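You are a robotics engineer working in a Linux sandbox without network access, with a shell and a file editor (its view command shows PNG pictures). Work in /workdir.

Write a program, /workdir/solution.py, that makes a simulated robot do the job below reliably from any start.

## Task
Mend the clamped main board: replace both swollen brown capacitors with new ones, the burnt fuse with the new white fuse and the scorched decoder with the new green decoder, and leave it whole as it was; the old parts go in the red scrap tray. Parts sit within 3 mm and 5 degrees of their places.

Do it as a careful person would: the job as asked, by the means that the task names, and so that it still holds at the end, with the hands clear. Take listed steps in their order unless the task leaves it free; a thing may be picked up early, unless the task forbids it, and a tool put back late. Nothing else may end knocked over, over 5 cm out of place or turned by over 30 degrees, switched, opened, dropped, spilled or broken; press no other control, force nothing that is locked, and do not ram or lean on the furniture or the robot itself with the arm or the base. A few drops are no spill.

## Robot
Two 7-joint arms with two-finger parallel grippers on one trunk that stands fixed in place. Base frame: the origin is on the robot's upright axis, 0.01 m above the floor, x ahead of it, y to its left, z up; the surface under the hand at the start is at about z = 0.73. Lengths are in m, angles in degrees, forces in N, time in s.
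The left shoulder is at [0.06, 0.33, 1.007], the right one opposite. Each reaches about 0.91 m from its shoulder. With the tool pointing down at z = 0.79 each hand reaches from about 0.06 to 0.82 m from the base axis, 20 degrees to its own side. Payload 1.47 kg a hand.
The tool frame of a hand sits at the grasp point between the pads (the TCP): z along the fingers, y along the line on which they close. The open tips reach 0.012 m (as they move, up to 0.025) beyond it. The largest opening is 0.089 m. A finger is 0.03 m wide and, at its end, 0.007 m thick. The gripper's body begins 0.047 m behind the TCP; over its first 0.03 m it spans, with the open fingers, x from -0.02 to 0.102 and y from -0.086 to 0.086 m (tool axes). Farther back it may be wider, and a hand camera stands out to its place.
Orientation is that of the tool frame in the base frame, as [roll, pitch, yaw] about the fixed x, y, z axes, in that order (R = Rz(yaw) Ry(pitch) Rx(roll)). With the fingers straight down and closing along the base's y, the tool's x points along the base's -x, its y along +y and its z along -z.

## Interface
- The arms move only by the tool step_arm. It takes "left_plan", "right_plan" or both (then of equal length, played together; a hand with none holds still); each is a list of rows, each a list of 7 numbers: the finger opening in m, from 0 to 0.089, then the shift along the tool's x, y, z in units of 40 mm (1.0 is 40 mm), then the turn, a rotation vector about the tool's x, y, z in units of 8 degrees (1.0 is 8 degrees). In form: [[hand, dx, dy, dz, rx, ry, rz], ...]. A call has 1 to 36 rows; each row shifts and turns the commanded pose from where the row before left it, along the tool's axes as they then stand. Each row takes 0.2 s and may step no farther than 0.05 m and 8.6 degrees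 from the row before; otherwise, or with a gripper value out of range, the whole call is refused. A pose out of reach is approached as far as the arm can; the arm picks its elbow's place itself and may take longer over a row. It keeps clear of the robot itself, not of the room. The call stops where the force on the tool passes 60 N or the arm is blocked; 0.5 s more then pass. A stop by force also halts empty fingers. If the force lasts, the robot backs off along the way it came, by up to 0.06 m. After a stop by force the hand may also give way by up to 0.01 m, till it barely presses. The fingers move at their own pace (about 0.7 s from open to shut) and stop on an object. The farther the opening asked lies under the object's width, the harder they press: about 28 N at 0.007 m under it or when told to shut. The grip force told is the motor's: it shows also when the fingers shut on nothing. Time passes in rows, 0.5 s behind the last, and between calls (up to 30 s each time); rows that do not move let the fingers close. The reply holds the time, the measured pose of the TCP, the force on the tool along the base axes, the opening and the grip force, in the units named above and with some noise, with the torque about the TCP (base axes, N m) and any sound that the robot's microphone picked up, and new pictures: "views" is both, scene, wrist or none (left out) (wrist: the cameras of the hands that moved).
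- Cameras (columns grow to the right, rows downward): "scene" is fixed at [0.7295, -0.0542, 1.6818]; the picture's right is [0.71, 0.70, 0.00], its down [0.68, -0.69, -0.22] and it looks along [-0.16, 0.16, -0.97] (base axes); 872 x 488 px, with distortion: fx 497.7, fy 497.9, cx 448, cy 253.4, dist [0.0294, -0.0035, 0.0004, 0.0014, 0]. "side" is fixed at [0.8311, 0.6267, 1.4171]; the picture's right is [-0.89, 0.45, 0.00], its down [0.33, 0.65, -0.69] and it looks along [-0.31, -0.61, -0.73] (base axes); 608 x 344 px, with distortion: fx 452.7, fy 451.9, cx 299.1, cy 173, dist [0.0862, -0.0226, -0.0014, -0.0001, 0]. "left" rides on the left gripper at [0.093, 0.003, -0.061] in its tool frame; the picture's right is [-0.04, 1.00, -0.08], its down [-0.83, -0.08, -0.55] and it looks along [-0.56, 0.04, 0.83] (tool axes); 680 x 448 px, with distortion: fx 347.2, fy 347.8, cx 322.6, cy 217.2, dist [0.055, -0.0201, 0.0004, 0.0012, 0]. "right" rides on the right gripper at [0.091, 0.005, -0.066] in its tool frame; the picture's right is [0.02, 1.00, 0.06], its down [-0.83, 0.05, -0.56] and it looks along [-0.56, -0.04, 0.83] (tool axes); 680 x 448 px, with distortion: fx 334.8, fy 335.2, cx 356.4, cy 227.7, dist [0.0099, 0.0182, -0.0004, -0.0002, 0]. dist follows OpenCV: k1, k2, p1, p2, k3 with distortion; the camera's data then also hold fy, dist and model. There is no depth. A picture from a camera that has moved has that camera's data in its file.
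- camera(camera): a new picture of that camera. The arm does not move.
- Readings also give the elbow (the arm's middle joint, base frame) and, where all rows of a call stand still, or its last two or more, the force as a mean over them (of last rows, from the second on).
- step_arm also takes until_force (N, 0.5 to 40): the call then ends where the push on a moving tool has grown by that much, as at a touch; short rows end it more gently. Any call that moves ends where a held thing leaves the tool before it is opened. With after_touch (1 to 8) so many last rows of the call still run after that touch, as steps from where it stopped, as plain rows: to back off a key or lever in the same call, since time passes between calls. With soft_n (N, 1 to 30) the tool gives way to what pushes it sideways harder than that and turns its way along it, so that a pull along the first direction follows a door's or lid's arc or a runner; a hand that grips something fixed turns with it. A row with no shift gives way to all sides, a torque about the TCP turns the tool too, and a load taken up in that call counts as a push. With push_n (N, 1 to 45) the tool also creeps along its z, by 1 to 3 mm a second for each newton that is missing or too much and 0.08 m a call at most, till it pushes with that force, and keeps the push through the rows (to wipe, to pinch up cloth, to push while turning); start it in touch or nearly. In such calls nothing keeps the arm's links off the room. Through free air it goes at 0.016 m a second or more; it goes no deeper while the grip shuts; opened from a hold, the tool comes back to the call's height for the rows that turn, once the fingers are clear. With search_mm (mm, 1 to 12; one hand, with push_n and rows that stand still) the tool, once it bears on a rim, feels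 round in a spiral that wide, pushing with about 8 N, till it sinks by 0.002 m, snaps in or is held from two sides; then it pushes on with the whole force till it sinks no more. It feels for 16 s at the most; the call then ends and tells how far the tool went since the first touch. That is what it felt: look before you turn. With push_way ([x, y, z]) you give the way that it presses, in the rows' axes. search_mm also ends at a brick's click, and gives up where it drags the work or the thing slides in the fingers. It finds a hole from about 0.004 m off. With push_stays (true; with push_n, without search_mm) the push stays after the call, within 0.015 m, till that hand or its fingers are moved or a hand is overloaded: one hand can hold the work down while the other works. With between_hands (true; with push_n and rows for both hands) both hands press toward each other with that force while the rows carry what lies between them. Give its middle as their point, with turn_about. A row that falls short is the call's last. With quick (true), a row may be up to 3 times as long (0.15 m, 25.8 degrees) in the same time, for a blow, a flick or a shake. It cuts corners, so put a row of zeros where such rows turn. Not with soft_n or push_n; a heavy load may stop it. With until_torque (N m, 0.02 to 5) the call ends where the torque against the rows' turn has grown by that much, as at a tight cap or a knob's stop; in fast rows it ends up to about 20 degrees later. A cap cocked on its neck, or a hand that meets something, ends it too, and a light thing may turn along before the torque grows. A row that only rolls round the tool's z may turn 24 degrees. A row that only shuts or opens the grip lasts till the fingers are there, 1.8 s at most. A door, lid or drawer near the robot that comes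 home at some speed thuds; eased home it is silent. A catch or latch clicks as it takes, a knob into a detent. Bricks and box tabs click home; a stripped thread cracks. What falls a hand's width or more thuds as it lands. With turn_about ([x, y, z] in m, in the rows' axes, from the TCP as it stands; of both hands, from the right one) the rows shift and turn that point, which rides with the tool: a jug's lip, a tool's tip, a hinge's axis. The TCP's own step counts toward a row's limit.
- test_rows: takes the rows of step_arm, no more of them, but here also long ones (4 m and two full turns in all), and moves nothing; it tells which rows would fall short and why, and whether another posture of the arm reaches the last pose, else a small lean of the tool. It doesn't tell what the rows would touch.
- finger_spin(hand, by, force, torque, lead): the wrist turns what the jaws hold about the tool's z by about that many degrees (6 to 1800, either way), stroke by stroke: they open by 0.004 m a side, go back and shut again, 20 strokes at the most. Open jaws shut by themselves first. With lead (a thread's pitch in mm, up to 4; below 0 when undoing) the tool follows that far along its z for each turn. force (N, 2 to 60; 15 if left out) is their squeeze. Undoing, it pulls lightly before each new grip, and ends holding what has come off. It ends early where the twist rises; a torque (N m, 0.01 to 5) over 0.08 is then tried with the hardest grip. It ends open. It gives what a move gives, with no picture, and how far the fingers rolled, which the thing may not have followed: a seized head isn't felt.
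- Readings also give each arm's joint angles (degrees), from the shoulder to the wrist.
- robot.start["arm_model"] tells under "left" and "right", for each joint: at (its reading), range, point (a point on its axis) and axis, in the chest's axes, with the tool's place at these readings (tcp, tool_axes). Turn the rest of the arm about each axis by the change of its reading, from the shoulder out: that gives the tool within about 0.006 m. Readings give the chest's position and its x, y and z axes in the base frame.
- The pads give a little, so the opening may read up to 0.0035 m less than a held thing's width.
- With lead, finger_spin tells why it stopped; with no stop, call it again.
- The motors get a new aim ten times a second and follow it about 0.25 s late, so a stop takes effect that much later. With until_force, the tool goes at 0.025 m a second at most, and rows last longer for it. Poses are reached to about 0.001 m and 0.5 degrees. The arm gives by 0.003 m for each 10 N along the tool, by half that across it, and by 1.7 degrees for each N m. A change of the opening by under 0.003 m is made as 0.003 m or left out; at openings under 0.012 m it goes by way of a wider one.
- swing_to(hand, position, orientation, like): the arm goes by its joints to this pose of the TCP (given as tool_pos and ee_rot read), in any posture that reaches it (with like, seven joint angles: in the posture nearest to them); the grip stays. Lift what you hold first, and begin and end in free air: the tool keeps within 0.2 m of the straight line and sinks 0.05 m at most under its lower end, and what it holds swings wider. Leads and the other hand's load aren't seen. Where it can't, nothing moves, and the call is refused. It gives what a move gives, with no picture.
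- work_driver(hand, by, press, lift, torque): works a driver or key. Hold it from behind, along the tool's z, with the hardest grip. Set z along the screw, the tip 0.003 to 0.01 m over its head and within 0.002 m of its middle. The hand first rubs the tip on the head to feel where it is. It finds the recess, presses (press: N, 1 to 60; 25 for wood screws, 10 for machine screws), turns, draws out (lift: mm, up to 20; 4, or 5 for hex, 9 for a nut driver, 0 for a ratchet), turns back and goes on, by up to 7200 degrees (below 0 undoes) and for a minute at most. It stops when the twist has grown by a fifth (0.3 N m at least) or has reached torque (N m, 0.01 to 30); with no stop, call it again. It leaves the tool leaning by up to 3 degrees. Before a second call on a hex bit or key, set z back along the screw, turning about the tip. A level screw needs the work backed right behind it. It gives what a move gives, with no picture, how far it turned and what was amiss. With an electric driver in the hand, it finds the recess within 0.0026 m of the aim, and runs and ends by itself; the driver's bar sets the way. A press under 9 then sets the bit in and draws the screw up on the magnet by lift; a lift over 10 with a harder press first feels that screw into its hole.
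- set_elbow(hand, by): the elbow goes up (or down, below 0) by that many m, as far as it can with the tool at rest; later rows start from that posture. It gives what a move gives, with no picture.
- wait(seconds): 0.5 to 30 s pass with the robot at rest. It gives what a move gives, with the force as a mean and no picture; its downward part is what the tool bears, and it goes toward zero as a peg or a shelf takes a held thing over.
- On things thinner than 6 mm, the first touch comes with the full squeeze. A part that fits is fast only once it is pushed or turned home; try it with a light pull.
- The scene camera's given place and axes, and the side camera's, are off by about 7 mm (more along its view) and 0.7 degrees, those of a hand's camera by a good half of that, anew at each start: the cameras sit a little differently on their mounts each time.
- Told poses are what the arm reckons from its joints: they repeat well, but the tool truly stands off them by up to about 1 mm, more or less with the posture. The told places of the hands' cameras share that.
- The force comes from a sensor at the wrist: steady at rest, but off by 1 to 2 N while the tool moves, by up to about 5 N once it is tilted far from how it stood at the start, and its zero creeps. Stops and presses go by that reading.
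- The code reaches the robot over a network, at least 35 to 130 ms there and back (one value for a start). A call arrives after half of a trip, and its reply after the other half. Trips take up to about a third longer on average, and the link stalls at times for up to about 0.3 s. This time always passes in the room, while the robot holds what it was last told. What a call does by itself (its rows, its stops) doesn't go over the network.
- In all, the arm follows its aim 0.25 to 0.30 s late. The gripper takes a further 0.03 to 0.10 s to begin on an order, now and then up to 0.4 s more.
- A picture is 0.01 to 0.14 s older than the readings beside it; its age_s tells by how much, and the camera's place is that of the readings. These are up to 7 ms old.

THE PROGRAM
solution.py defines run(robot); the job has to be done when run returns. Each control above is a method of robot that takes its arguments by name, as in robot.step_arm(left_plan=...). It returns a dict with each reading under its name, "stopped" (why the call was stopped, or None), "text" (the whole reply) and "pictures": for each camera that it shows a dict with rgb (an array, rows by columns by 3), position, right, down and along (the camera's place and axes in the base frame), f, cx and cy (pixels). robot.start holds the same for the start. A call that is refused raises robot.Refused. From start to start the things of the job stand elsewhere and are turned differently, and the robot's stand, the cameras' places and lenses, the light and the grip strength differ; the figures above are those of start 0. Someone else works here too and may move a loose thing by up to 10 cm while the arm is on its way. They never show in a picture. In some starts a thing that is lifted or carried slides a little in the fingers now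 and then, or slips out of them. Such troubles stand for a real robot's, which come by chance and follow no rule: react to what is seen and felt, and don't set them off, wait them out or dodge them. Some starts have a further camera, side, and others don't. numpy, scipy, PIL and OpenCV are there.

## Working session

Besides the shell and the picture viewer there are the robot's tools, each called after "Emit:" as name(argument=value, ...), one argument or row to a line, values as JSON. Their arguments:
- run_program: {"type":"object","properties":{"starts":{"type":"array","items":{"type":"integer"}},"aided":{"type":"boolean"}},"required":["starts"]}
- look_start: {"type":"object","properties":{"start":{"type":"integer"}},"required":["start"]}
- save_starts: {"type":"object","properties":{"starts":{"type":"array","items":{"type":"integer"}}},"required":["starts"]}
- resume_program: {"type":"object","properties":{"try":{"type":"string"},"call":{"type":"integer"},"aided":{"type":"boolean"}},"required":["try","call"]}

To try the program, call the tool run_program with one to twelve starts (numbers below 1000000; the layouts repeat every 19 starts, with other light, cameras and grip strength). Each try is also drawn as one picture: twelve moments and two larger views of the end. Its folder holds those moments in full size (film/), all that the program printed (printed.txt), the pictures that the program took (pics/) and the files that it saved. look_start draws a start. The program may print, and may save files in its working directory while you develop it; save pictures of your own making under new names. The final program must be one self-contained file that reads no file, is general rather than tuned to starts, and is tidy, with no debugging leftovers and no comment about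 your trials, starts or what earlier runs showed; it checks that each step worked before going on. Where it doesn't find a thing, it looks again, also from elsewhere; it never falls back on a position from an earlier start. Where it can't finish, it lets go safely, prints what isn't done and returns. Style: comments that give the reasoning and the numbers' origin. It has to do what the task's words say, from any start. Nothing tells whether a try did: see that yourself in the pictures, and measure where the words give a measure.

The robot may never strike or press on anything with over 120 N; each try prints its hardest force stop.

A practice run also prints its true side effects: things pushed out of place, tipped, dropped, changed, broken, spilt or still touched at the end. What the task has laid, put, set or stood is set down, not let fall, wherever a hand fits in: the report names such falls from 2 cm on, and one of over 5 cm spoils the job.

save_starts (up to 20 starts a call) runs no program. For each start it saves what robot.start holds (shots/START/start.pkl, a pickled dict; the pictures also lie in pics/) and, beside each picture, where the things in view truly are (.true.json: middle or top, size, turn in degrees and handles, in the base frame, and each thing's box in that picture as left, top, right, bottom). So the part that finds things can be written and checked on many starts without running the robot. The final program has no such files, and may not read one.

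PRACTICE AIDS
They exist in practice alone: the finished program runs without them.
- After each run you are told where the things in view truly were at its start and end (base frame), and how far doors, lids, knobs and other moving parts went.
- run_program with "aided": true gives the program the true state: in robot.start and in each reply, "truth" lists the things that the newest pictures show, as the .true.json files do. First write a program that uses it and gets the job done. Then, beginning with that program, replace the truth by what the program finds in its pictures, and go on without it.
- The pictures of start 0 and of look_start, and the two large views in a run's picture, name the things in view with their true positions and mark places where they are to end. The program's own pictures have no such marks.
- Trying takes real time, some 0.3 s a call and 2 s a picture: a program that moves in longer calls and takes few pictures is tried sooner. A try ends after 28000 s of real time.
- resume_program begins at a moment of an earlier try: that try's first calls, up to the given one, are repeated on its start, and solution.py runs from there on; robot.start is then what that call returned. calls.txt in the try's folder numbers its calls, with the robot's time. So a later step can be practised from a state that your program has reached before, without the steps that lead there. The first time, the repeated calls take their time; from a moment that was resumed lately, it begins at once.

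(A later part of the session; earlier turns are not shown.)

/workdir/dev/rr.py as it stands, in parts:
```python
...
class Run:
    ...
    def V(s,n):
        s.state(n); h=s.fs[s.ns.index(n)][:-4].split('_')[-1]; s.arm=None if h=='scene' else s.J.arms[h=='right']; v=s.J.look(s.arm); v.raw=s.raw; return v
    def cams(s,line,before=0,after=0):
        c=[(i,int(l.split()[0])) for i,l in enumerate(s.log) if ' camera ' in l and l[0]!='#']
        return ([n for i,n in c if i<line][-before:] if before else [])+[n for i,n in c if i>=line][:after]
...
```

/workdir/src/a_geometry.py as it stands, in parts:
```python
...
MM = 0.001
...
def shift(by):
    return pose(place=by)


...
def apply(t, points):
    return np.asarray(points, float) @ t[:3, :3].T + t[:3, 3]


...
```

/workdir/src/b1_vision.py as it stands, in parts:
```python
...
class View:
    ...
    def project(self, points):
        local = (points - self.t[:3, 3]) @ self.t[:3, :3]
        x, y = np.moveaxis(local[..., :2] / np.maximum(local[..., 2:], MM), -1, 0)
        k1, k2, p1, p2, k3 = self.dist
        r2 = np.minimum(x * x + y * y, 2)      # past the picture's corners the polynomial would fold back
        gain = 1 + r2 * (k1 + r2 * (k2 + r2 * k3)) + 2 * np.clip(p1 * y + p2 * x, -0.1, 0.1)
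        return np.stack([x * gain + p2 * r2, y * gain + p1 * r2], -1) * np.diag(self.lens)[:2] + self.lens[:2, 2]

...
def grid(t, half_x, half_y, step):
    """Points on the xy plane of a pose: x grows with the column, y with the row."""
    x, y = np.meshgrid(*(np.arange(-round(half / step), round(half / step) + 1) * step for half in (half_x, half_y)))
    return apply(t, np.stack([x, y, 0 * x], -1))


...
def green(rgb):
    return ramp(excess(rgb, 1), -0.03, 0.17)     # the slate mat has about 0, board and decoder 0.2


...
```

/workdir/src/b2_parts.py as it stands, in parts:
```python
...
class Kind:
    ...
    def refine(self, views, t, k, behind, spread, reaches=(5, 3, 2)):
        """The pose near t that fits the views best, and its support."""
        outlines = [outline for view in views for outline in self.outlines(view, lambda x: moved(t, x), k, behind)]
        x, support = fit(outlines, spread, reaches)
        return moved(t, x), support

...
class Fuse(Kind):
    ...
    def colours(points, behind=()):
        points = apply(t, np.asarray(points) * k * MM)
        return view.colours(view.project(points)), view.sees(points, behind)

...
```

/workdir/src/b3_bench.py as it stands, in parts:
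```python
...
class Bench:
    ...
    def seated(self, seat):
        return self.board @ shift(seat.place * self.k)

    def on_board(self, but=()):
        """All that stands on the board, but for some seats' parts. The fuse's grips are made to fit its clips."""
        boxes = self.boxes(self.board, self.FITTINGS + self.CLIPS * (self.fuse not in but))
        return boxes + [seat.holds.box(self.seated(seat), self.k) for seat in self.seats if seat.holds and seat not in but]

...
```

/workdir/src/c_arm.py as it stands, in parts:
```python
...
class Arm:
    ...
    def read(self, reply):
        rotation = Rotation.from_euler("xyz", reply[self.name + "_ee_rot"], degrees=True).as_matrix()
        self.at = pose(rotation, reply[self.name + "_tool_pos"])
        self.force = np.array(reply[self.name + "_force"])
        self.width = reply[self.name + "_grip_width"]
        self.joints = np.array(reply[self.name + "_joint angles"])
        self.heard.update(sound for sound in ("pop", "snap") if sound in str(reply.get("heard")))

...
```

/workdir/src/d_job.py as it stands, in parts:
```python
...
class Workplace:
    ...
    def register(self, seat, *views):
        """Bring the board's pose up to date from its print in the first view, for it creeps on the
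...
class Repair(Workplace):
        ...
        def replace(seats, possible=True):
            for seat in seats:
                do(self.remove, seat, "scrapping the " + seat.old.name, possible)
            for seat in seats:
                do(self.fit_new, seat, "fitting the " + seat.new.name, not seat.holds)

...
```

View /workdir/pics/m.png

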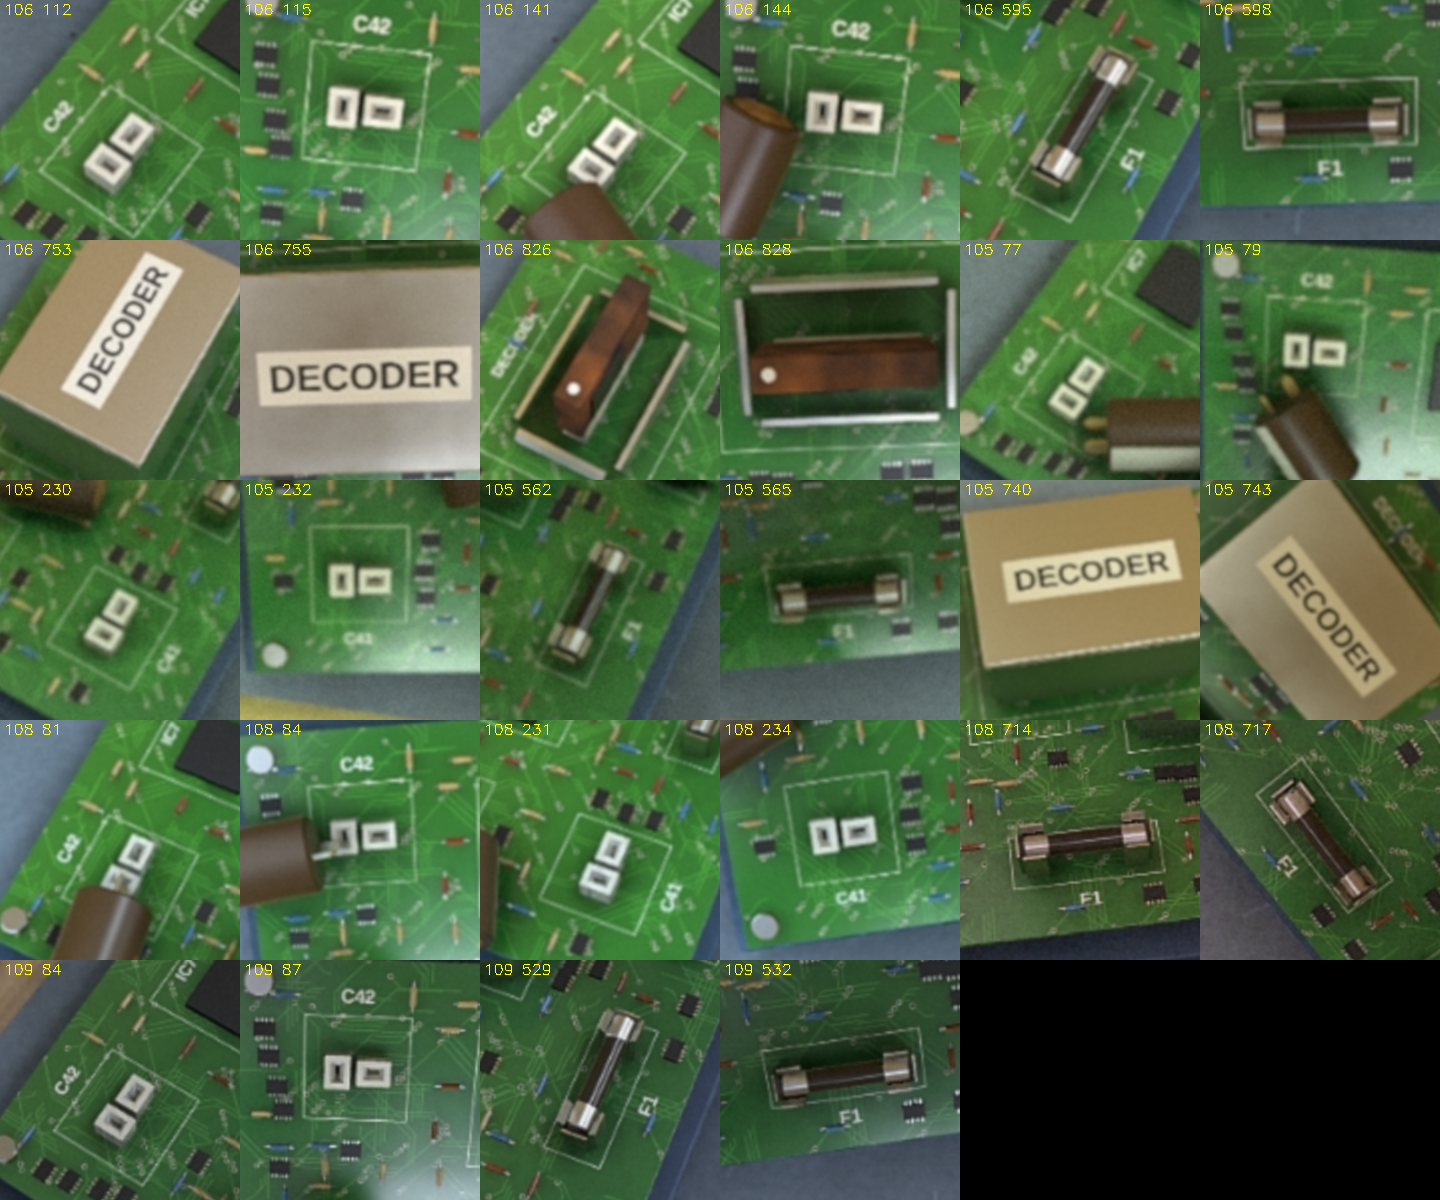

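```bash
cd /workdir/dev; cat > t32.py <<'E'
from rr import *
import re
for s in ('106','105','108','109'):
    r=Run('027_start'+s); last=None
    for line in [i+1 for i,l in enumerate(r.log) if 'found_in ->' in l]:
        ns=r.cams(line,2)
        vs=[r.V(n) for n in ns]; B=r.B; o=[]
        r.J.register(B.fuse,*vs)
        for seat in B.seats:
            kind=seat.old; h=seat.holds; seat.holds=None
            t,sup=max((kind.refine(vs, shift(height * MM * Z) @ B.seated(seat), B.k, B.on_board(),(1, 1, 2, 3, 3, 3), (8, 5, 3, 2)) for height in (0,3,6)),key=lambda f:f[1])
            seat.holds=h
            top=grid(shift((kind.size[2]/2-2.25*MM)*Z),*kind.size[:2]*.35,.5*MM)*B.k
            o.append('%s%s %.2f %s'%(kind.name.split()[-1][:3],'+' if h else '-',sup,'/'.join('%.2f'%(green(v.colours(v.project(apply(t,top))))>.5).mean() for v in vs)))
        print(s,ns,' | '.join(o))
E
python t32.py; cd ..; W=170 ./lg 027_start106 96 165 a | grep -v "fit register\|lag"
```

```text
106 [112, 115] cap- 0.51 0.86/0.65 | cap+ 0.95 0.00/0.00 | fus+ 0.95 0.34/0.00 | dec+ 0.00 0.00/0.00 | cov+ 0.81 0.00/0.00
106 [141, 144] cap- 0.52 0.90/0.57 | cap+ 0.97 0.00/0.00 | fus+ 0.75 0.00/0.00 | dec+ 0.00 0.00/0.00 | cov+ 0.78 0.00/0.00
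106 [595, 598] cap+ 0.97 0.00/0.00 | cap+ 0.98 0.00/0.00 | fus- 0.75 0.20/0.00 | dec+ 0.00 0.00/0.00 | cov+ 0.89 0.00/0.00
106 [753, 755] cap+ 0.93 0.00/0.00 | cap+ 0.94 0.01/0.00 | fus+ 0.14 0.00/0.00 | dec+ 0.45 0.00/0.00 | cov- 0.95 0.00/0.00
106 [826, 828] cap+ 1.00 0.00/0.00 | cap+ 1.00 0.00/0.00 | fus+ 0.40 0.00/0.16 | dec- 0.93 0.00/0.00 | cov- 0.47 0.49/0.48
105 [77, 79] cap- 0.60 0.87/0.43 | cap+ 0.85 0.00/0.00 | fus+ 0.97 0.44/0.00 | dec+ 0.00 0.00/0.00 | cov+ 0.73 0.00/0.00
105 [107, 109] cap- 0.61 0.84/0.64 | cap+ 0.95 0.00/0.00 | fus+ 0.96 0.42/0.00 | dec+ 0.00 0.00/0.00 | cov+ 0.68 0.00/0.00
105 [134, 136] cap- 0.55 0.85/0.64 | cap+ 0.96 0.00/0.00 | fus+ 0.92 0.44/0.00 | dec+ 0.00 0.00/0.00 | cov+ 0.73 0.00/0.00
105 [163, 165] cap- 0.59 0.86/0.63 | cap+ 0.96 0.00/0.00 | fus+ 0.89 0.40/0.00 | dec+ 0.00 0.00/0.00 | cov+ 0.71 0.00/0.00
105 [230, 232] cap- 0.35 0.68/0.65 | cap- 0.66 0.77/0.62 | fus+ 0.96 0.38/0.39 | dec+ 0.00 0.00/0.00 | cov+ 0.42 0.06/0.00
105 [256, 258] cap- 0.32 0.69/0.61 | cap- 0.66 0.68/0.66 | fus+ 0.96 0.43/0.35 | dec+ 0.00 0.00/0.00 | cov+ 0.32 0.07/0.00
105 [282, 284] cap- 0.27 0.64/0.61 | cap- 0.74 0.85/0.62 | fus+ 0.90 0.42/0.38 | dec+ 0.00 0.00/0.00 | cov+ 0.40 0.05/0.00
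105 [308, 310] cap- 0.26 0.52/0.62 | cap- 0.71 0.78/0.65 | fus+ 0.98 0.43/0.40 | dec+ 0.00 0.00/0.00 | cov+ 0.33 0.05/0.00
105 [562, 565] cap+ 0.96 0.00/0.00 | cap+ 0.91 0.00/0.02 | fus- 0.87 0.40/0.42 | dec+ 0.00 0.00/0.00 | cov+ 0.44 0.00/0.00
105 [740, 743] cap+ 1.00 0.00/0.70 | cap+ 0.97 0.00/0.00 | fus- 0.69 0.78/0.18 | dec+ 0.41 0.00/0.00 | cov- 0.96 0.00/0.00
108 [81, 84] cap- 0.60 0.89/0.66 | cap+ 0.98 0.00/0.00 | fus+ 0.71 0.23/0.00 | dec+ 0.00 0.00/0.00 | cov+ 0.91 0.00/0.00
108 [109, 112] cap- 0.70 0.89/0.72 | cap+ 0.96 0.00/0.00 | fus+ 0.71 0.20/0.00 | dec+ 0.00 0.00/0.00 | cov+ 0.93 0.00/0.00
108 [136, 139] cap- 0.72 0.89/0.58 | cap+ 1.00 0.00/0.00 | fus+ 0.81 0.22/0.00 | dec+ 0.00 0.00/0.00 | cov+ 0.93 0.00/0.00
108 [163, 166] cap- 0.78 0.89/0.56 | cap+ 1.00 0.00/0.00 | fus+ 0.71 0.21/0.00 | dec+ 0.00 0.00/0.00 | cov+ 0.94 0.00/0.00
108 [231, 234] cap- 0.38 0.58/0.62 | cap- 0.64 0.76/0.74 | fus+ 0.99 0.48/0.49 | dec+ 0.00 0.00/0.00 | cov+ 1.00 0.00/0.00
108 [259, 262] cap- 0.33 0.59/0.63 | cap- 0.74 0.88/0.68 | fus+ 0.96 0.48/0.49 | dec+ 0.00 0.00/0.00 | cov+ 0.97 0.00/0.00
108 [288, 291] cap- 0.38 0.70/0.66 | cap- 0.62 0.86/0.68 | fus+ 1.00 0.44/0.52 | dec+ 0.00 0.00/0.00 | cov+ 1.00 0.00/0.00
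108 [316, 319] cap- 0.42 0.73/0.65 | cap- 0.62 0.86/0.67 | fus+ 0.97 0.44/0.50 | dec+ 0.00 0.00/0.00 | cov+ 1.00 0.00/0.00
108 [714, 717] cap+ 1.00 0.00/0.42 | cap+ 0.96 0.00/0.00 | fus- 0.73 0.00/0.25 | dec+ 0.00 0.00/0.00 | cov+ 0.94 0.00/0.00
109 [84, 87] cap- 0.55 0.86/0.76 | cap+ 1.00 0.00/0.00 | fus+ 0.87 0.33/0.00 | dec+ 0.00 0.00/0.00 | cov+ 0.93 0.00/0.00
109 [112, 115] cap- 0.60 0.86/0.78 | cap+ 1.00 0.00/0.00 | fus+ 0.95 0.33/0.00 | dec+ 0.00 0.00/0.00 | cov+ 0.91 0.00/0.00
109 [141, 144] cap- 0.62 0.86/0.76 | cap+ 0.97 0.00/0.00 | fus+ 0.95 0.32/0.00 | dec+ 0.00 0.00/0.00 | cov+ 0.88 0.00/0.00
109 [170, 173] cap- 0.65 0.88/0.77 | cap+ 1.00 0.00/0.00 | fus+ 0.96 0.33/0.00 | dec+ 0.00 0.00/0.00 | cov+ 0.87 0.00/0.00
109 [529, 532] cap- 0.52 0.56/0.58 | cap+ 0.90 0.00/0.00 | fus- 0.77 0.21/0.00 | dec+ 0.00 0.00/0.00 | cov+ 0.76 0.00/0.00
96:72 109.6 st R 1 [662.6 109.9 818.5] F [-3.2 -1.2 -15] w 21.1 
98:73 111.8 st L 8 push_n=24.94885174476027 [601 151.7 790.1] F [-0.1 0.5 27.1] w 0 
99:74 112.7 st R 1 [662.6 110.1 819.3] F [-2.2 -2.8 -15.7] w 21.1 
101:75 114.9 st L 8 push_n=28.512973422583187 [600.8 151.8 790.2] F [1.6 0.1 31.2] w 0 
102:76 115.7 st R 1 [662.8 110.2 819.7] F [-2.9 -1.5 -15.9] w 21.1 
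104:77 118 st L 8 push_n=32.0770951004061 [600.7 151.8 790] F [2.4 -0.2 34] w 0 
105:78 118.8 st R 1 [663.1 110.5 819.6] F [-4.3 -2.4 -15] w 21.1 
106:# FAILED in remove the swollen capacitor did not come out
107:# >> let_go ()
108:79 119.6 st R 1 [667.3 111.9 845.5] F [-0.4 0 4.2] w 21.1 pop
109:80 120.6 st R 1 [663.8 110.6 834.3] F [-0.6 -0.3 0] w 21.1 
110:81 121.7 st R 1 [663.3 110.4 834] F [-0.4 -0.3 0.1] w 35.4 
111:82 123.1 st L 4 [596 152.9 790.5] F [7.3 -2.2 0.3] w 0 
112:83 124.9 st L 5 [537 196.3 859.5] F [1 0.2 0.9] w 0 
113:84 127.1 sw L 0 [349.3 380.4 970.7] F [0 0 0.4] w 0 [-9 -35 0 148 0 67 -9] 
114:85 128.5 st R 3 [664.5 110.9 864.9] F [-0.6 -0.4 0] w 35.4 
115:86 131 sw R 0 [350.1 -380 970] F [-0.3 -0.1 0.7] w 35.4 [-8 -35 -1 148 0 67 -9] 
116:# >> remove (seat:capacitor)
117:# plan_pull -> (Grip(T([-7.3 4.2 23.2] [180 20 150]) 21.2 c0.8) T([-32.6 -15.4 24.2] [-150 0 90])) 1.8s
118:87 134 st R 1 [349.8 -380 970.5] F [-0.4 -0.2 0.3] w 0 
119:88 137.3 sw R 0 [624.4 80.3 862.1] F [-0.6 -0.6 0.2] w 0 [28 43 1 77 34 52 3] 
120:89 139.1 st R 2 [624.7 81 842.2] F [-0.6 -0.3 0.1] w 0 
121:90 camera right
123:# register T([640.9 51.4 772.9] [0 0 -83]) 1.2835
124:91 141 st R 4 [624.5 84.4 811.6] F [1.7 2 8.7] w 0 
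125:92 142.2 st R 6 until_=3 [625.4 85.5 811.3] F [-0.4 -0.1 0.2] w 0 TOUCH 
126:93 143 st R 1 [623.4 83.1 812.5] F [3.8 3 14.9] w 0 
127:94 143.8 st R 1 [623.3 83.1 812.4] F [5.7 5.5 22.3] w 0 
128:95 145 st L 1 [349.2 380.3 970.8] F [0 0.2 0.2] w 34.7 
129:96 147.7 sw L 0 [665.2 126.6 865.8] F [0.1 0.2 0.7] w 34.7 [11 42 0 74 20 68 70] 
130:97 148.7 st L 2 [664.9 126.8 863] F [0.3 0.8 0.6] w 34.7 
131:98 camera left
133:# register T([640.7 49.8 772.9] [0 0 -83]) 1.2835
134:99 152.8 st L 15 [665.4 125.6 818] F [0 0.6 0.7] w 34.7 
135:100 155.8 st L 12 [664.5 125.1 817.5] F [0.3 0.6 0.7] w 34.7 
136:# settle [-0.3 -0.2 -0.3] [0 0.1 -0.2]
137:101 157.1 st L 1 [664.2 125.3 817.7] F [0.4 0.5 0.8] w 0 
138:102 158.3 st L 1 [664 125.3 817.9] F [0.2 0.5 0.7] w 34.7 
139:# FAILED in remove the left hand missed the swollen capacitor
140:# >> let_go ()
141:103 159.7 st L 4 [664.2 125.2 837.4] F [0.5 0.5 0.5] w 34.7 
142:104 161.2 st R 4 [616.7 79.2 814.3] F [0 1.4 5.9] w 0 
143:105 162.4 st L 2 [664.7 125.7 866.3] F [0.2 0.5 0.7] w 34.7 
144:106 165 sw L 0 [349.7 379.7 969.9] F [0.1 0.2 0.4] w 34.7 [-9 -35 0 148 0 67 -9] 
145:107 166.4 st R 3 [616 76.7 857.3] F [-0.7 -0.3 -0.1] w 0 
146:108 168.7 sw R 0 [349.6 -380.5 970.9] F [-0.5 0 0.3] w 0 [-9 -35 0 148 0 67 -9] 
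147:# >> remove (seat:capacitor)
148:109 169.9 st L 1 [350.3 379.5 969.9] F [0 0.4 0.3] w 88.4 
149:110 173 sw L 0 [597.1 189.7 857.5] F [0.7 0 0.6] w 88.4 [7 14 3 127 88 26 -118] 
150:111 174 st L 2 [597.5 189.5 845.2] F [0.4 0.2 0.8] w 88.4 
151:112 camera left
152:113 175.5 st L 2 [597.2 189.5 857] F [0.4 0.1 0.6] w 88.4 
153:114 179.4 sw L 0 [612.1 106.2 891.1] F [0.1 0.1 0.1] w 88.4 [24 22 0 102 -7 46 38] 
154:115 camera left
157:# register T([640.9 49.9 772.9] [0 0 -83]) 1.2835
158:# fit <genexpr> [0.1 1.4 3.2 -0.1 -3.5 0.3] 0.50
159:# fit <genexpr> [1.4 0.9 5 3.9 -4.7 0] 0.48
160:# fit <genexpr> [0.9 1.1 3.5 2.3 -5.8 0.3] 0.49
161:# found_in -> False 1.3s
162:116 182.6 sw L 0 [349.6 380.3 970.2] F [0.1 0.3 0.4] w 88.4 [-9 -35 0 148 0 67 -9] 
163:117 185.9 sw R 0 [516.2 -50.5 1010.9] F [-0.6 -0.1 0.1] w 0 [34 -6 2 129 -46 31 71] 
164:118 camera right
```

```bash
cd /workdir; a=$(grep -n ">> fit_new (seat:fuse" runs/027_start106/log.txt | head -1 | cut -d: -f1); W=190 ./lg 027_start106 $a 1035 a | grep -v "fit register\|lag\|measure_loose" | head -70; sed -n '/^class Fuse/,/^CAPACITOR/p' src/b2_parts.py | tail -14
```

```text
923:# >> fit_(seat:fuse)
924:636 981.6 st L 1 [350.1 380 970.2] F [-0.3 0.4 0.8] w 88.4 
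925:637 984.2 sw R 0 [350.4 -379.8 970.2] F [0.6 -0.5 0.5] w 18.7 [-9 -35 0 148 0 67 -9] 
926:638 986.2 sw L 0 [482.3 123.3 854.8] F [-0.3 0.3 0.7] w 88.4 [22 0 3 147 -2 8 2] 
927:639 987.3 st L 2 [482.2 123.1 853.1] F [-0.3 0.2 0.7] w 88.4 
928:640 camera left
929:# spot_loose -> ((1.44 decoder T([537.2 33.2 744.2] [90 0 140])) (0.45 fuse T([534.2 5.2 743.2] [0 0 90]))) 0.8s
930:641 989.5 sw L 0 [464.7 -26.9 856.5] F [0.2 0.3 1.1] w 88.4 [44 11 -2 140 1 -5 0] 
931:642 990.5 st L 2 [464 -27.5 830.5] F [0 0.4 0.9] w 88.4 
932:643 camera left
955:# fit examine [1.1 -0.1 0 0 0 -5.7] 0.65
956:# examine -> T([531.8 18.8 747] [-5 27 140]) 3.0s
957:# choose_grip -> (left Grip(T([536.9 14.6 777.9] [180 -37 -40]) 5.8 c0.7) 0.014) 0.1s
958:# >> pick_up (fuse T([531.8 18.8 747] [-5 27 140]) left Grip(T([536.9 14.6 777.9] [180 -37 -40]) 5.8 c0.7) 0.014)
959:644 993.9 st L 1 [463.8 -27.2 830.4] F [0 0.6 0.9] w 20.1 
960:645 995.1 st L 3 [537 14 822.8] F [0.4 0.3 0.8] w 20.1 
961:646 camera left
962:# fit pick_up [0.1 0.7 0 0 0 -3.6] 0.87
963:647 998.7 st L 14 [537.2 15.2 787.8] F [0.3 0.2 0.8] w 20.1 
964:648 1001.7 st L 12 [537 15.3 787.4] F [0.1 0.2 1] w 20.1 
965:# settle [0.3 0.4 -0.3] [0.2 0.2 0]
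966:649 1003.2 st L 6 until_=3 [537.8 15.6 783.9] F [0.2 0.4 1.7] w 20.1 TOUCH 
967:650 1004 st L 1 [536.8 14.7 784.4] F [0.1 0.3 1.5] w 20.1 
968:651 1004.8 st L 1 [537 14.8 784.3] F [0 0.4 1.4] w 20.1 
969:# FAILED in pick_up the fingers met something beside the fuse
970:# >> let_go ()
971:652 1006.2 st L 4 [536.5 14.9 804.5] F [0 0.5 1.2] w 20.1 
972:653 1007.8 st L 4 [502.6 76.2 867] F [-0.4 0.2 1] w 20.1 
973:654 1010.1 sw L 0 [349.3 380.5 970] F [-0.4 0.7 0.6] w 20.1 [-9 -35 0 148 0 67 -9] 
974:# >> fit_(seat:fuse)
975:655 1011.6 st L 1 [350.1 380 970.2] F [-0.5 0.7 0.8] w 88.7 
976:656 1014.1 sw L 0 [454.6 67.3 855.5] F [-0.1 0.3 0.9] w 88.7 [32 1 3 153 6 -9 -4] 
977:657 1015.1 st L 2 [454.6 66.9 830.3] F [0.3 0.6 0.9] w 88.7 
978:658 camera left
979:# spot_loose -> ((1.52 decoder T([537.8 33.8 744.2] [90 0 140])) (0.448 fuse T([522.8 -41.2 743.2] [0 0 80]))) 0.9s
980:659 1017.3 st L 2 [454.7 66.7 856.3] F [0.1 0.3 1] w 88.7 
981:660 1019.1 sw L 0 [450.2 95.3 870.1] F [-0.2 0.3 0.7] w 88.7 [20 -3 19 154 39 -6 -31] 
982:661 camera left
1007:# examine -> None 3.1s
1008:662 1022.8 sw L 0 [542.1 344.4 856.5] F [0 -0.1 0.4] w 88.7 [-14 3 17 151 20 -9 -16] 
1009:663 1023.8 st L 2 [541.8 343.7 838.6] F [-0.2 0.2 0.5] w 88.7 
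1010:664 camera left
1011:# spot_loose -> ((3.23 fuse T([632.8 348.3 751.1] [0 0 130])) (0.427 fuse T([623.8 368.3 751.1] [0 0 100]))) 0.9s
1012:665 1026 st L 2 [541.7 343.5 856.2] F [-0.1 0 0.6] w 88.7 
1013:666 1027.2 sw L 0 [600.5 284.7 856.1] F [0.2 0.5 0.6] w 88.7 [6 11 -1 140 3 -5 -2] 
1014:667 1028.3 st L 2 [600.7 284 838.1] F [-0.2 0.1 0.9] w 88.7 
1015:668 camera left
1017:# fit examine [0 -0.1 0 0 0 0.6] 0.89
1018:# examine -> T([633 348 751.1] [0 0 126]) 1.4s
1019:# choose_grip -> (left Grip(T([629.8 352.4 777.3] [180 -40 -54]) 5.8 c2.4) 0.014) 0.0s
1020:# >> pick_up (fuse T([633 348 751.1] [0 0 126]) left Grip(T([629.8 352.4 777.3] [180 -40 -54]) 5.8 c2.4) 0.014)
1021:669 1029.9 st L 1 [600.5 284.1 838] F [-0.2 0 0.8] w 19.7 
1022:670 1031.2 st L 2 [600.7 284.3 867] F [0 0.2 0.5] w 19.7 
1023:671 1034.1 sw L 0 [629.7 352 866.1] F [0.2 0.5 1.2] w 19.7 [-13 19 1 116 59 42 -111] 
1024:672 1035.4 st L 3 [630.2 352.2 821.9] F [0.2 0.5 1.2] w 19.7 
1025:673 camera left
1026:# fit pick_up [-0.1 0.1 -0.3 0 0 0.1] 0.93
1027:674 1038.9 st L 14 [629.7 352.9 786.6] F [0 0.3 1.3] w 19.7 
1028:# settle [0 0.4 -0.2] [0.1 0 -0.1]
1029:675 1040.7 st L 6 until_=3 [629.4 353 775.9] F [-0.6 0.4 3.7] w 19.7 
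1030:676 1042 st L 1 [629.3 352.9 775.7] F [0.3 0.2 3.4] w 5.4 
1031:677 1043.4 st L 4 [629.6 352.4 807.7] F [0 0.4 1.1] w 5.4 
1032:# DROP fuse 33
1033:678 1044.4 st L 1 [629.6 352.7 807.6] F [0 0.4 1] w 10.9 
1034:679 1045.2 st L 1 [629.2 352.6 838] F [0.2 0.6 1.1] w 10.9 
1035:680 1046.3 st L 1 [629.3 352.6 838.1] F [0.1 0.8 1.2] w 0 
                                ndimage.binary_erosion(seen, iterations=3), count)
        return [(score / 0.15, t) for score, t in found]

    def ready_grips(self, t, k, deeper=0.0):
        """The clips are closer together than a finger is wide, so only a finger's corner fits. Its
        edges rise at 40 and 50 degrees, so it sits 1.3 mm off the middle to clear both clips alike."""
        return [self.loose_grip(self.extent(t, k), yaw, 40, 0, -1.3 * MM, -deeper) for yaw in (0, 180)]

    def seat_grips(self, k):
        """In the clips there is no ground right under it, so the fingers can take a safer hold."""
        return self.ready_grips(pose(), k, 0.7 * MM)


CAPACITOR, OLD_CAPACITOR = Capacitor("new capacitor", blue), Capacitor("swollen capacitor", dark)
```

```bash
cd /workdir; cat > dev/t33.py <<'E'
import re,glob,numpy as np
for d in sorted(glob.glob('/workdir/runs/02[0167]_*')):
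    L=open(d+'/log.txt').read().split('\n'); o=[]; n=0
    for i,l in enumerate(L):
        if 'spot_loose ->' in l:
            n+=1
            for m in re.finditer(r'\(([\d.]+) new fuse T\(\[(\S+) (\S+)',l): o.append('%s%.1f@%d,%d'%('O' if n<3 else '',float(m[1]),float(m[2])/10,float(m[3])/10))
        if '>> fit_new (seat:fuse' in l: o.append('|')
    print(d.split('/')[-1].replace('_start','/'),*o)
E
python dev/t33.py; for s in 105 108 109; do echo == $s; grep -n -E "FAILED|>> fit_new|DROP|examine ->" runs/027_start$s/log.txt | grep -v swollen | cut -c1-130 | sed 's/new //; s/\.0\b//g'; done
```

```text
020/13 O1.5@57,21 0.4@51,5 0.4@51,5 | 1.3@56,21 2.3@42,3
020/14 O3.0@54,21 O0.6@61,-48 0.8@68,7 0.5@68,0 0.7@67,-6 0.7@68,-1 | 0.8@68,6 0.8@68,0 0.6@68,0 0.5@68,-7 3.4@54,21
020/15 O2.4@55,34 0.5@68,-13 2.4@55,34 | 2.8@55,34
020/16 O1.9@53,20 0.8@54,19 0.4@45,12 0.5@43,10 | 2.0@54,20 0.4@38,19 1.9@54,20 0.5@46,12 5.6@40,4 0.5@42,4 0.4@43,10
020/17 O1.9@72,16 | 2.2@72,16 0.5@59,7 0.5@50,-12 0.5@51,0 0.6@50,-11
020/18 O3.1@59,26 3.1@59,26 | 2.9@59,26 0.4@49,17 | 2.9@59,26 0.4@49,17 | 2.9@59,26 | 2.9@59,26 0.4@49,17 2.9@48,5
021/1 O1.5@58,1 O0.5@47,-3 2.1@58,1 0.5@68,9 0.8@58,1 0.6@47,-2 0.4@47,-2 | 1.3@58,1 | 2.5@43,-7
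021/2 O2.3@65,33 2.3@65,33 0.5@54,18 1.7@66,33 0.5@40,-21 0.4@37,-18 | 0.5@26,-20 0.4@26,-17 1.8@65,33 | | | | 1.9@61,22 0.4@58,6 1.9@61,22 0.5@52,-5 0.4@58,7
021/3 O2.5@49,20 O0.4@50,-2 0.5@60,31 0.5@57,31 2.9@49,20 2.9@49,20 | 2.9@49,20 | 0.8@49,-3 0.6@55,9 | 0.5@55,9 | 1.6@42,-3 0.5@47,-14 0.4@46,-7 0.5@47,-17 0.4@46,-10
021/5 O2.9@55,21 O0.4@67,-21 0.6@52,11 0.6@55,20 0.6@52,10 0.4@33,0 0.4@46,-12 | 3.0@55,21 | 2.8@53,18 2.9@53,17 0.5@52,10 3.6@44,5 0.6@52,11 3.8@43,-5 0.4@41,-5 3.7@43,4 0.6@52,11 | 3.7@43,4 3.8@43,-4 0.4@41,-5 3.7@43,-5 3.7@42,-5 | 3.8@42,-5 3.8@43,-5 3.8@42,-5 3.8@43,-4 | 3.8@42,-4 3.8@43,-4 0.4@41,-5 3.8@43,-5 3.8@42,-5
026/100 O1.8@55,21 O0.4@68,-21 0.6@52,11 0.9@71,23 0.5@52,11 | 2.3@56,21
026/101 O2.4@55,15 0.5@66,-26 0.4@44,-18 0.5@44,-19 | 0.4@44,-17 1.0@67,-34 2.5@55,15
026/102 O2.8@62,29 O0.4@61,21 0.4@62,19 | 2.6@62,29 0.4@61,21 2.5@62,29
026/103 O2.3@55,32 0.5@51,-5 0.4@55,6 | 0.4@51,-4 2.7@55,32
026/104 O2.8@61,26 1.6@61,26 0.5@50,-3 0.5@80,31 0.4@50,-4 | 2.5@61,26
026/105 O1.5@78,30 O0.4@58,5 | 1.9@77,30 0.7@66,24
026/106 O3.2@63,34 O0.5@54,10 0.7@51,2 | 3.3@63,34 0.4@52,-3
026/107 O1.9@73,24 O0.5@53,2 O1.3@74,-24 0.9@74,-24 0.5@74,-22 0.6@54,-5 0.6@55,-11 | 0.5@54,-3 0.5@51,-14 0.6@54,-3 0.5@54,1 2.0@75,-35 1.4@74,-30 | 1.6@68,-36 1.5@70,-36 1.4@62,-36 1.4@65,-36 0.8@54,-3 0.8@54,1 1.8@74,24 0.5@53,2 2.4@73,23 0.6@54,2
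027/105 O1.5@78,30 3.7@47,-7 0.7@58,8 3.9@47,-6 0.5@58,10 | 3.6@47,-6 | 0.5@58,8 0.5@58,8 1.9@77,30 0.5@66,24 | 4.0@47,-6 | 3.5@47,-6 | 2.8@46,-6
027/106 O3.2@63,34 0.7@51,1 0.4@55,9 0.4@51,2 0.4@55,9 | 0.5@53,0 | 0.4@52,-4 3.2@63,34 0.4@62,36 | 3.2@63,34 0.5@58,15 0.4@52,-4 0.4@52,-4 0.5@58,16 0.4@55,8
027/108 O2.6@57,21 O0.4@65,28 0.5@72,26 3.6@42,-3 0.5@44,-4 2.5@42,-4 2.4@56,21 3.7@42,-3 1.0@42,1 2.2@42,-2 0.4@36,-22 | 4.0@42,-3 | 3.2@43,-1 | 2.5@56,21 0.4@48,15 | 2.6@56,20 | 3.7@43,-2 0.5@47,-12
027/109 O3.7@54,21 O0.4@45,-7 2.8@73,7 0.4@68,-1 2.7@74,7 2.7@74,7 0.4@68,0 2.6@74,8 0.5@68,-1 2.6@74,7 0.7@68,-7 2.6@74,8 0.6@68,-7 2.6@74,8 0.7@68,-7 2.8@74,7 0.5@68,0 2.8@74,7 0.5@48,5 | 3.4@74,7 0.6@68,-1 | 2.0@74,8 0.6@68,-1 | 2.3@74,9 0.6@68,0 | 0.6@68,-1 0.4@68,-3 0.6@68,-1 0.5@68,-4 0.5@68,0 0.5@68,-5 0.8@68,-4 0.6@68,-2 3.9@54,21 4.1@54,21 | 0.6@68,-1 0.6@68,-3 0.5@68,0 0.5@68,-5 0.7@68,-4 0.6@68,-2 3.8@54,21 4.1@54,21
== 105
312:# FAILED in remove the left arm did not get there (out of reach)
503:# >> fit_(seat:capacitor)
513:# examine -> T([801.6 2.2 749.6] [90 0 -2]) 2.0s
528:# DROP capacitor 33
533:# FAILED in pick_up the capacitor has slipped away
538:# >> fit_(seat:capacitor)
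548:# examine -> T([729.9 163.2 757.5] [90 -80 175]) 2.0s
586:# examine -> T([479.1 48.3 749.6] [90 -80 -163]) 2.2s
664:# >> fit_(seat:capacitor)
674:# examine -> T([801.3 25.2 749.6] [-90 20 -171]) 2.1s
711:# examine -> T([461.1 15 749.6] [90 -80 9]) 2.2s
836:# DROP burnt fuse 18
841:# FAILED in remove the burnt fuse has slipped away
917:# >> fit_(seat:fuse)
949:# examine -> T([474.4 -58 755.6] [2 3 94]) 3.2s
950:# FAILED in fit_the new fuse cannot be gripped where it lies
953:# >> fit_(seat:fuse)
985:# examine -> None 3.0s
1015:# examine -> None 2.8s
1025:# examine -> T([778.7 304.4 749.8] [-0 0 101]) 1.1s
1042:# DROP fuse 35
1047:# FAILED in pick_up the fuse has slipped away
1051:# >> fit_(seat:fuse)
1057:# examine -> None 0.9s
1067:# examine -> T([474.6 -60.3 755.3] [-0 -0 95]) 1.5s
1082:# FAILED in pick_up the fingers met something beside the fuse
1087:# >> fit_(seat:fuse)
1097:# examine -> T([472.8 -60.5 753.4] [3 1 94]) 1.5s
1114:# FAILED in pick_up the fingers met something beside the fuse
1119:# >> fit_(seat:fuse)
1147:# examine -> T([472.5 -60.6 741.8] [-0 0 87]) 3.1s
1164:# FAILED in pick_up the fingers met something beside the fuse
1200:# DROP shield cover 31
1205:# FAILED in uncover the shield cover has slipped away
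1264:# FAILED in put_down the shield cover has slipped away
== 108
313:# FAILED in remove the left arm did not get there (out of reach)
514:# >> fit_(seat:capacitor)
523:# examine -> T([731.1 -25.2 745.6] [-98 -2 86]) 2.0s
537:# DROP capacitor 39
542:# FAILED in pick_up the capacitor has slipped away
546:# >> fit_(seat:capacitor)
556:# examine -> T([745.4 241.1 748.5] [-15 90 -56]) 2.1s
593:# examine -> T([438.4 47 748.5] [-90 80 -131]) 2.3s
705:# FAILED in press_home the left arm did not get there (stopped in row 1 (left hand): the force on the tool passed its limit at
710:# >> fit_(seat:capacitor)
795:# >> fit_(seat:capacitor)
814:# examine -> T([791.1 14.9 748.5] [-90 50 -20]) 1.8s
856:# examine -> T([431.5 25.8 748.5] [-90 60 1]) 2.4s
896:# examine -> T([430.6 -101.9 745.5] [-96 59 -22]) 2.6s
1014:# DROP burnt fuse 33
1019:# FAILED in remove the burnt fuse has slipped away
1099:# >> fit_(seat:fuse)
1131:# examine -> T([423.8 -30.1 740.8] [-0 -0 153]) 3.1s
1144:# FAILED in pick_up the left arm did not get there (out of reach)
1149:# >> fit_(seat:fuse)
1180:# examine -> T([433.9 -20.3 745.9] [3 -34 139]) 3.1s
1181:# FAILED in fit_the new fuse cannot be gripped where it lies
1184:# >> fit_(seat:fuse)
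1185:# FAILED in examine a place could not be viewed
1195:# examine -> T([562.3 215.9 748.7] [0 -0 15]) 1.3s
1212:# FAILED in pick_up the right hand missed the fuse
1217:# >> fit_(seat:fuse)
1226:# examine -> T([568.1 208.6 748.7] [-0 0 83]) 1.4s
1240:# DROP fuse 44
1245:# FAILED in pick_up the fuse has slipped away
1249:# >> fit_(seat:fuse)
1281:# examine -> T([434.2 -21.3 748.5] [3 -27 136]) 3.5s
1298:# FAILED in pick_up the fingers met something beside the fuse
== 109
350:# >> fit_(seat:capacitor)
361:# examine -> T([710.6 105.4 744.1] [85 13 91]) 2.2s
375:# FAILED in pick_up the fingers met something beside the capacitor
380:# >> fit_(seat:capacitor)
390:# examine -> T([710.5 105.4 744.5] [84 10 91]) 1.9s
404:# FAILED in pick_up the fingers met something beside the capacitor
409:# >> fit_(seat:capacitor)
419:# examine -> T([709.7 105.5 746.5] [87 9 91]) 1.9s
435:# DROP capacitor 16
440:# FAILED in pick_up the capacitor has slipped away
445:# >> fit_(seat:capacitor)
455:# examine -> T([727.4 42.7 747.8] [90 20 127]) 2.0s
471:# FAILED in pick_up the fingers met something beside the capacitor
476:# >> fit_(seat:capacitor)
485:# examine -> T([727.5 43.2 747.8] [-90 -0 -53]) 2.0s
502:# FAILED in pick_up the fingers met something beside the capacitor
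511:# >> fit_(seat:capacitor)
521:# examine -> T([727.4 42.6 747.8] [90 20 127]) 2.1s
537:# FAILED in pick_up the fingers met something beside the capacitor
542:# >> fit_(seat:capacitor)
551:# examine -> T([727.5 43 747.8] [90 20 127]) 2.0s
568:# FAILED in pick_up the capacitor has slipped away
573:# >> fit_(seat:capacitor)
583:# examine -> T([712.7 104.7 744.2] [84 11 91]) 2.0s
599:# FAILED in pick_up the fingers met something beside the capacitor
604:# >> fit_(seat:capacitor)
614:# examine -> T([711.1 105.1 747.8] [90 10 92]) 2.0s
652:# examine -> T([394 66 747.8] [90 -80 -48]) 2.5s
761:# DROP burnt fuse 33
766:# FAILED in remove the burnt fuse has slipped away
838:# >> fit_(seat:fuse)
844:# examine -> None 1.2s
876:# examine -> T([739.1 78.3 750.2] [5 -28 14]) 2.9s
892:# FAILED in pick_up the fingers met something beside the fuse
897:# >> fit_(seat:fuse)
930:# examine -> T([747.1 89.6 745.1] [-169 75 -146]) 2.9s
946:# FAILED in pick_up the fingers met something beside the fuse
951:# >> fit_(seat:fuse)
984:# examine -> T([744.8 90.8 740.1] [-0 -0 17]) 3.0s
1002:# FAILED in pick_up the left hand missed the fuse
1007:# >> fit_(seat:fuse)
1039:# examine -> None 2.8s
1047:# examine -> None 1.1s
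1051:# examine -> None 0.9s
1063:# examine -> None 1.0s
1093:# examine -> None 2.6s
1123:# examine -> None 2.5s
1135:# examine -> T([542.6 213.9 748] [0 0 148]) 1.1s
1149:# DROP fuse 14
1154:# FAILED in pick_up the fuse has slipped away
1159:# >> fit_(seat:fuse)
1197:# examine -> None 2.8s
1227:# examine -> None 2.6s
1257:# examine -> None 2.6s
1269:# examine -> T([542.8 214.4 748] [0 0 148]) 1.2s
1380:# DROP shield cover 45
1385:# FAILED in uncover the shield cover has slipped away
```

```bash
cd /workdir; W=170 ./lg 027_start109 350 440 a | grep -v "fit register\|lag\|choose_grip\| sw \|let_go" | sed -n '1,75p'; echo ...;  W=170 ./lg 027_start109 445 472 a | grep -v "fit register\|lag\|choose_grip\| sw \|let_go"; echo ...; W=170 ./lg 027_start109 551 568 a | grep -v "fit register\|lag\|choose_grip\| sw \|let_go"
```

```text
350:# >> fit_(seat:capacitor)
351:244 392 st L 1 [350.1 379.4 969.9] F [-0.5 0.6 0.6] w 88.4 
354:247 398.1 st L 2 [635.2 135.1 839] F [-0.5 0.2 0.6] w 88.4 
355:248 camera left
356:# spot_loose -> ((1.56 capacitor T([726.7 45 747.8] [-40 90 0])) (1.55 capacitor T([710.7 106 747.8] [0 90 0])) (2.82 fuse T([738.7 75 740.1] [0 0 20])) (0.426 fuse T
357:249 400.7 st L 4 [544 138.4 839] F [-0.1 -0.1 0] w 88.4 
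358:250 camera left
359:# fit measure_loose [-0.1 -0.6 -3.7 -2.7 -4.7 1.9] 1.00
360:# fit examine [-1.5 0.2 0 0 0 -0.5] 1.00
361:# examine -> T([710.6 105.4 744.1] [85 13 91]) 2.2s
363:# >> pick_up (capacitor T([710.6 105.4 744.1] [85 13 91]) left Grip(T([722.1 105.8 764.9] [180 -15 2]) 21.2 c0.5) 0.014)
364:251 403.2 st L 1 [544.2 138.3 838.6] F [-0.3 0.2 0.6] w 35.7 
365:252 404.4 st L 2 [543.7 138.4 862.5] F [0 0.1 0.5] w 35.7 
367:254 407.7 st L 3 [722.6 105.9 811] F [-0.2 0.3 1] w 35.7 
368:255 camera left
369:# fit pick_up [-2.1 0.3 1.7 0 0 -0.4] 1.00
370:256 411.1 st L 13 [720.2 106 791.4] F [-0.1 0.3 0.7] w 35.7 
371:# settle [0.2 -0.1 -0.4] [0.1 0.1 -0.2]
372:257 413.6 st L 13 until_=3 [719.7 106 776.6] F [-0.1 0.5 0.6] w 35.7 TOUCH 
373:258 414.5 st L 1 [719.9 106 776.8] F [-0.2 0.4 0.5] w 35.7 
374:259 415.3 st L 1 [719.8 105.9 778] F [-0.4 0.4 0.8] w 35.7 
375:# FAILED in pick_up the fingers met something beside the capacitor
377:260 416.7 st L 4 [719.7 106.4 798.1] F [-0.7 0.1 0.6] w 35.7 
378:261 418.3 st L 4 [720.3 106.2 861.6] F [-0.3 0.1 0.5] w 35.7 
380:# >> fit_(seat:capacitor)
381:263 421.9 st L 1 [350 380 970.3] F [-0.5 0.4 0.8] w 88.7 
383:265 425.3 st L 2 [632.5 133.2 838.9] F [-0.3 0.3 0.7] w 88.7 
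384:266 camera left
385:# spot_loose -> ((1.57 capacitor T([726.6 44.4 747.8] [-40 90 0])) (1.54 capacitor T([710.6 105.4 747.8] [0 90 0])) (2.69 fuse T([740.6 76.4 740.1] [0 0 20]))) 0.8s
386:267 427.5 st L 3 [543.2 137.8 839.4] F [0 0.4 -0.1] w 88.7 
387:268 camera left
388:# fit measure_loose [-0.1 0 -3.2 -0.3 -6.3 2.2] 1.00
389:# fit examine [-1.5 0.2 0 0 0 -0.7] 1.00
390:# examine -> T([710.5 105.4 744.5] [84 10 91]) 1.9s
392:# >> pick_up (capacitor T([710.5 105.4 744.5] [84 10 91]) left Grip(T([716.5 105.7 766.5] [180 -26 2]) 21.2 c0.8) 0.014)
393:269 430.1 st L 1 [543.5 137.6 838.2] F [-0.1 0 0.6] w 35.7 
394:270 431.3 st L 2 [543.8 137.4 862.9] F [-0.3 0.1 0.7] w 35.7 
396:272 434.4 st L 3 [716.2 106.4 811.6] F [-0.5 0.4 0.9] w 35.7 
397:273 camera left
398:# fit pick_up [-1.8 0.4 1 0 0 -0.4] 1.00
399:274 437.7 st L 13 [714.9 105.7 792.9] F [-0.4 0.3 0.5] w 35.7 
400:# settle [0.2 -0.3 0.2] [0.2 0.1 0.2]
401:275 440.9 st L 13 until_=3 [713.9 106.4 772.6] F [-0.3 0.6 1] w 35.7 TOUCH 
402:276 441.8 st L 1 [714.2 106.5 772.8] F [-0.2 0.2 0.6] w 35.7 
403:277 442.7 st L 1 [714.3 105.4 774.8] F [-0.3 0.4 1] w 35.7 
404:# FAILED in pick_up the fingers met something beside the capacitor
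406:278 444.1 st L 4 [714.2 105.4 794.7] F [-0.1 0.1 0.3] w 35.7 
407:279 445.7 st L 4 [714.2 106.5 863] F [-0.2 0.1 0.3] w 35.7 
409:# >> fit_(seat:capacitor)
410:281 449.2 st L 1 [349.6 380.2 970.1] F [-0.1 0.3 0.4] w 88.7 
412:283 452.5 st L 2 [632.4 133.3 838.6] F [-0.8 0.5 0.1] w 88.7 
413:284 camera left
414:# spot_loose -> ((1.57 capacitor T([727.5 42.4 747.8] [-40 90 0])) (1.55 capacitor T([710.5 105.4 747.8] [0 90 0])) (2.7 fuse T([740.5 75.4 740.1] [0 0 20])) (0.434 f
415:285 454.7 st L 3 [543.4 137.8 838.5] F [-0.3 0.5 0.2] w 88.7 
416:286 camera left
417:# fit measure_loose [-0.7 0.1 -1.3 0.8 -2.5 1.8] 1.00
418:# fit examine [-0.6 0.1 0 0 0 -0.1] 0.86
419:# examine -> T([709.7 105.5 746.5] [87 9 91]) 1.9s
421:# >> pick_up (capacitor T([709.7 105.5 746.5] [87 9 91]) left Grip(T([711.2 105.6 767.8] [180 -23 2]) 21.2 c0.5) 0.014)
422:287 457 st L 1 [543.7 137.6 838.7] F [-0.4 0.4 0.7] w 35.7 
423:288 458.5 st L 3 [529.6 151.2 892.7] F [-0.5 0.2 0.7] w 35.7 
425:290 461.6 st L 3 [711.7 106.1 813.3] F [-0.6 0.3 1.3] w 35.7 
426:291 camera left
427:# fit pick_up [-0.7 0.3 0.3 0 0 0] 1.00
428:292 464.9 st L 13 [710.7 105.7 792.9] F [-0.3 0.1 0.6] w 35.7 
429:# settle [0.2 -0.1 -0.4] [-0.1 0 0.2]
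430:293 468.5 st L 13 until_=3 [711.9 105.8 770] F [-0.3 0.3 0.5] w 35.7 TOUCH 
431:294 469.3 st L 1 [710.8 105.5 770.3] F [-0.3 0.2 0.6] w 35.7 
432:295 470.1 st L 1 [710.6 105.4 771.6] F [-0.6 0.4 0.2] w 35.7 
433:296 471.4 st L 1 [710.5 105.3 771.4] F [-0.3 0.3 0.3] w 21.1 
434:297 472.4 st L 2 [711.1 106.3 787.3] F [-0.2 0.3 -0.2] w 21.1 
435:# DROP capacitor 16
436:298 473.4 st L 1 [711.1 105.8 787.5] F [-0.3 0.5 0.7] w 27.2 
437:299 474.4 st L 1 [711.2 106.1 818.1] F [-0.1 0.3 0.6] w 27.2 
438:300 475.4 st L 1 [711.1 106.1 818.1] F [-0.1 0.6 0.4] w 0 
...
445:# >> fit_(seat:capacitor)
446:305 482.7 st L 1 [349.7 380 970.6] F [-0.6 0.4 0.3] w 88.7 
448:307 486 st L 2 [651.9 76.3 839.4] F [0 -0.2 0.7] w 88.7 
449:308 camera left
450:# spot_loose -> ((1.55 capacitor T([711.5 105.4 747.8] [0 90 0])) (1.52 capacitor T([727.5 43.4 747.8] [-40 90 0])) (2.61 fuse T([741.5 80.4 740.1] [0 0 10])) (0.525 
451:309 488.2 st L 3 [587.3 29.4 839.2] F [-0.1 -0.1 0.3] w 88.7 
452:310 camera left
453:# fit measure_loose [0.8 -0.7 -2.4 2.2 -1.1 -3.2] 0.98
454:# fit examine [-0.9 -0.1 0 0 0 -0.1] 0.99
455:# examine -> T([727.4 42.7 747.8] [90 20 127]) 2.0s
457:# >> pick_up (capacitor T([727.4 42.7 747.8] [90 20 127]) right Grip(T([729.3 44.1 769] [180 -20 37]) 21.2 c0.5) 0.014)
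458:311 490.2 st R 1 [349.8 -380.2 970.5] F [-0.4 0 -0.4] w 35.4 
459:312 491.4 st L 2 [586.8 28.6 852.5] F [-0.2 0.2 0.7] w 88.7 
462:315 497.6 st R 3 [729.1 44.7 813.9] F [0.3 -0.2 -0.5] w 35.4 
463:316 camera right
464:# fit pick_up [-0.7 0.2 -0.7 0 0 -0.3] 1.00
465:317 501 st R 13 [728 44.2 793.7] F [0.4 -0.1 -1.1] w 35.4 
466:318 504 st R 12 [728.6 44.3 794.2] F [0.4 -0.3 -0.7] w 35.4 
467:# settle [0 0.1 0.7] [0.1 0.1 -0.1]
468:319 506.6 st R 13 until_=3 [728.9 44.5 780.2] F [0.1 -0.3 -0.5] w 35.4 TOUCH 
469:320 507.4 st R 1 [728.8 43.7 780.3] F [0.3 -0.1 -0.9] w 35.4 
470:321 508.2 st R 1 [728.7 43.7 781.4] F [0.2 -0.4 -1] w 35.4 
471:# FAILED in pick_up the fingers met something beside the capacitor
...
551:# examine -> T([727.5 43 747.8] [90 20 127]) 2.0s
553:# >> pick_up (capacitor T([727.5 43 747.8] [90 20 127]) left Grip(T([721.6 45.4 768.1] [165 0 37]) 21.2 c0.9) 0.014)
554:372 600.7 st L 1 [588.2 28.6 838.9] F [-0.1 -0.1 0.2] w 35.7 
555:373 602 st L 2 [588.1 28.8 863] F [-0.4 -0.3 -0.1] w 35.7 
557:375 605 st L 3 [715.2 54.9 812.2] F [0.3 0.1 0.7] w 35.7 
558:376 camera left
559:# fit pick_up [-0.1 -0.5 -0.7 0 0 -0.5] 1.00
560:377 608.4 st L 13 [717.8 50.8 792.2] F [-0.2 -0.4 0.1] w 35.7 
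561:378 611.4 st L 12 [718.7 50.5 791.1] F [0.1 0 -0.1] w 35.7 
562:379 614.4 st L 12 [717.1 49.6 791.4] F [-0.3 0 0.1] w 35.7 
563:380 617.4 st L 12 [718.2 50.3 791.6] F [-0.6 0 0.2] w 35.7 
564:# settle [0.6 0.1 -0.2] [0 0.1 0]
565:381 620.6 st L 13 until_=3 [721.8 45.5 767.8] F [-0.3 0.1 -0.1] w 35.7 
566:382 621.7 st L 1 [721.7 45.6 767.9] F [-0.5 0.3 0.1] w 21.1 
567:383 623.6 st L 5 [721.8 45 813.5] F [-0.2 -0.1 0.1] w 0 the held thing left the tool 
568:# FAILED in pick_up the capacitor has slipped away
```

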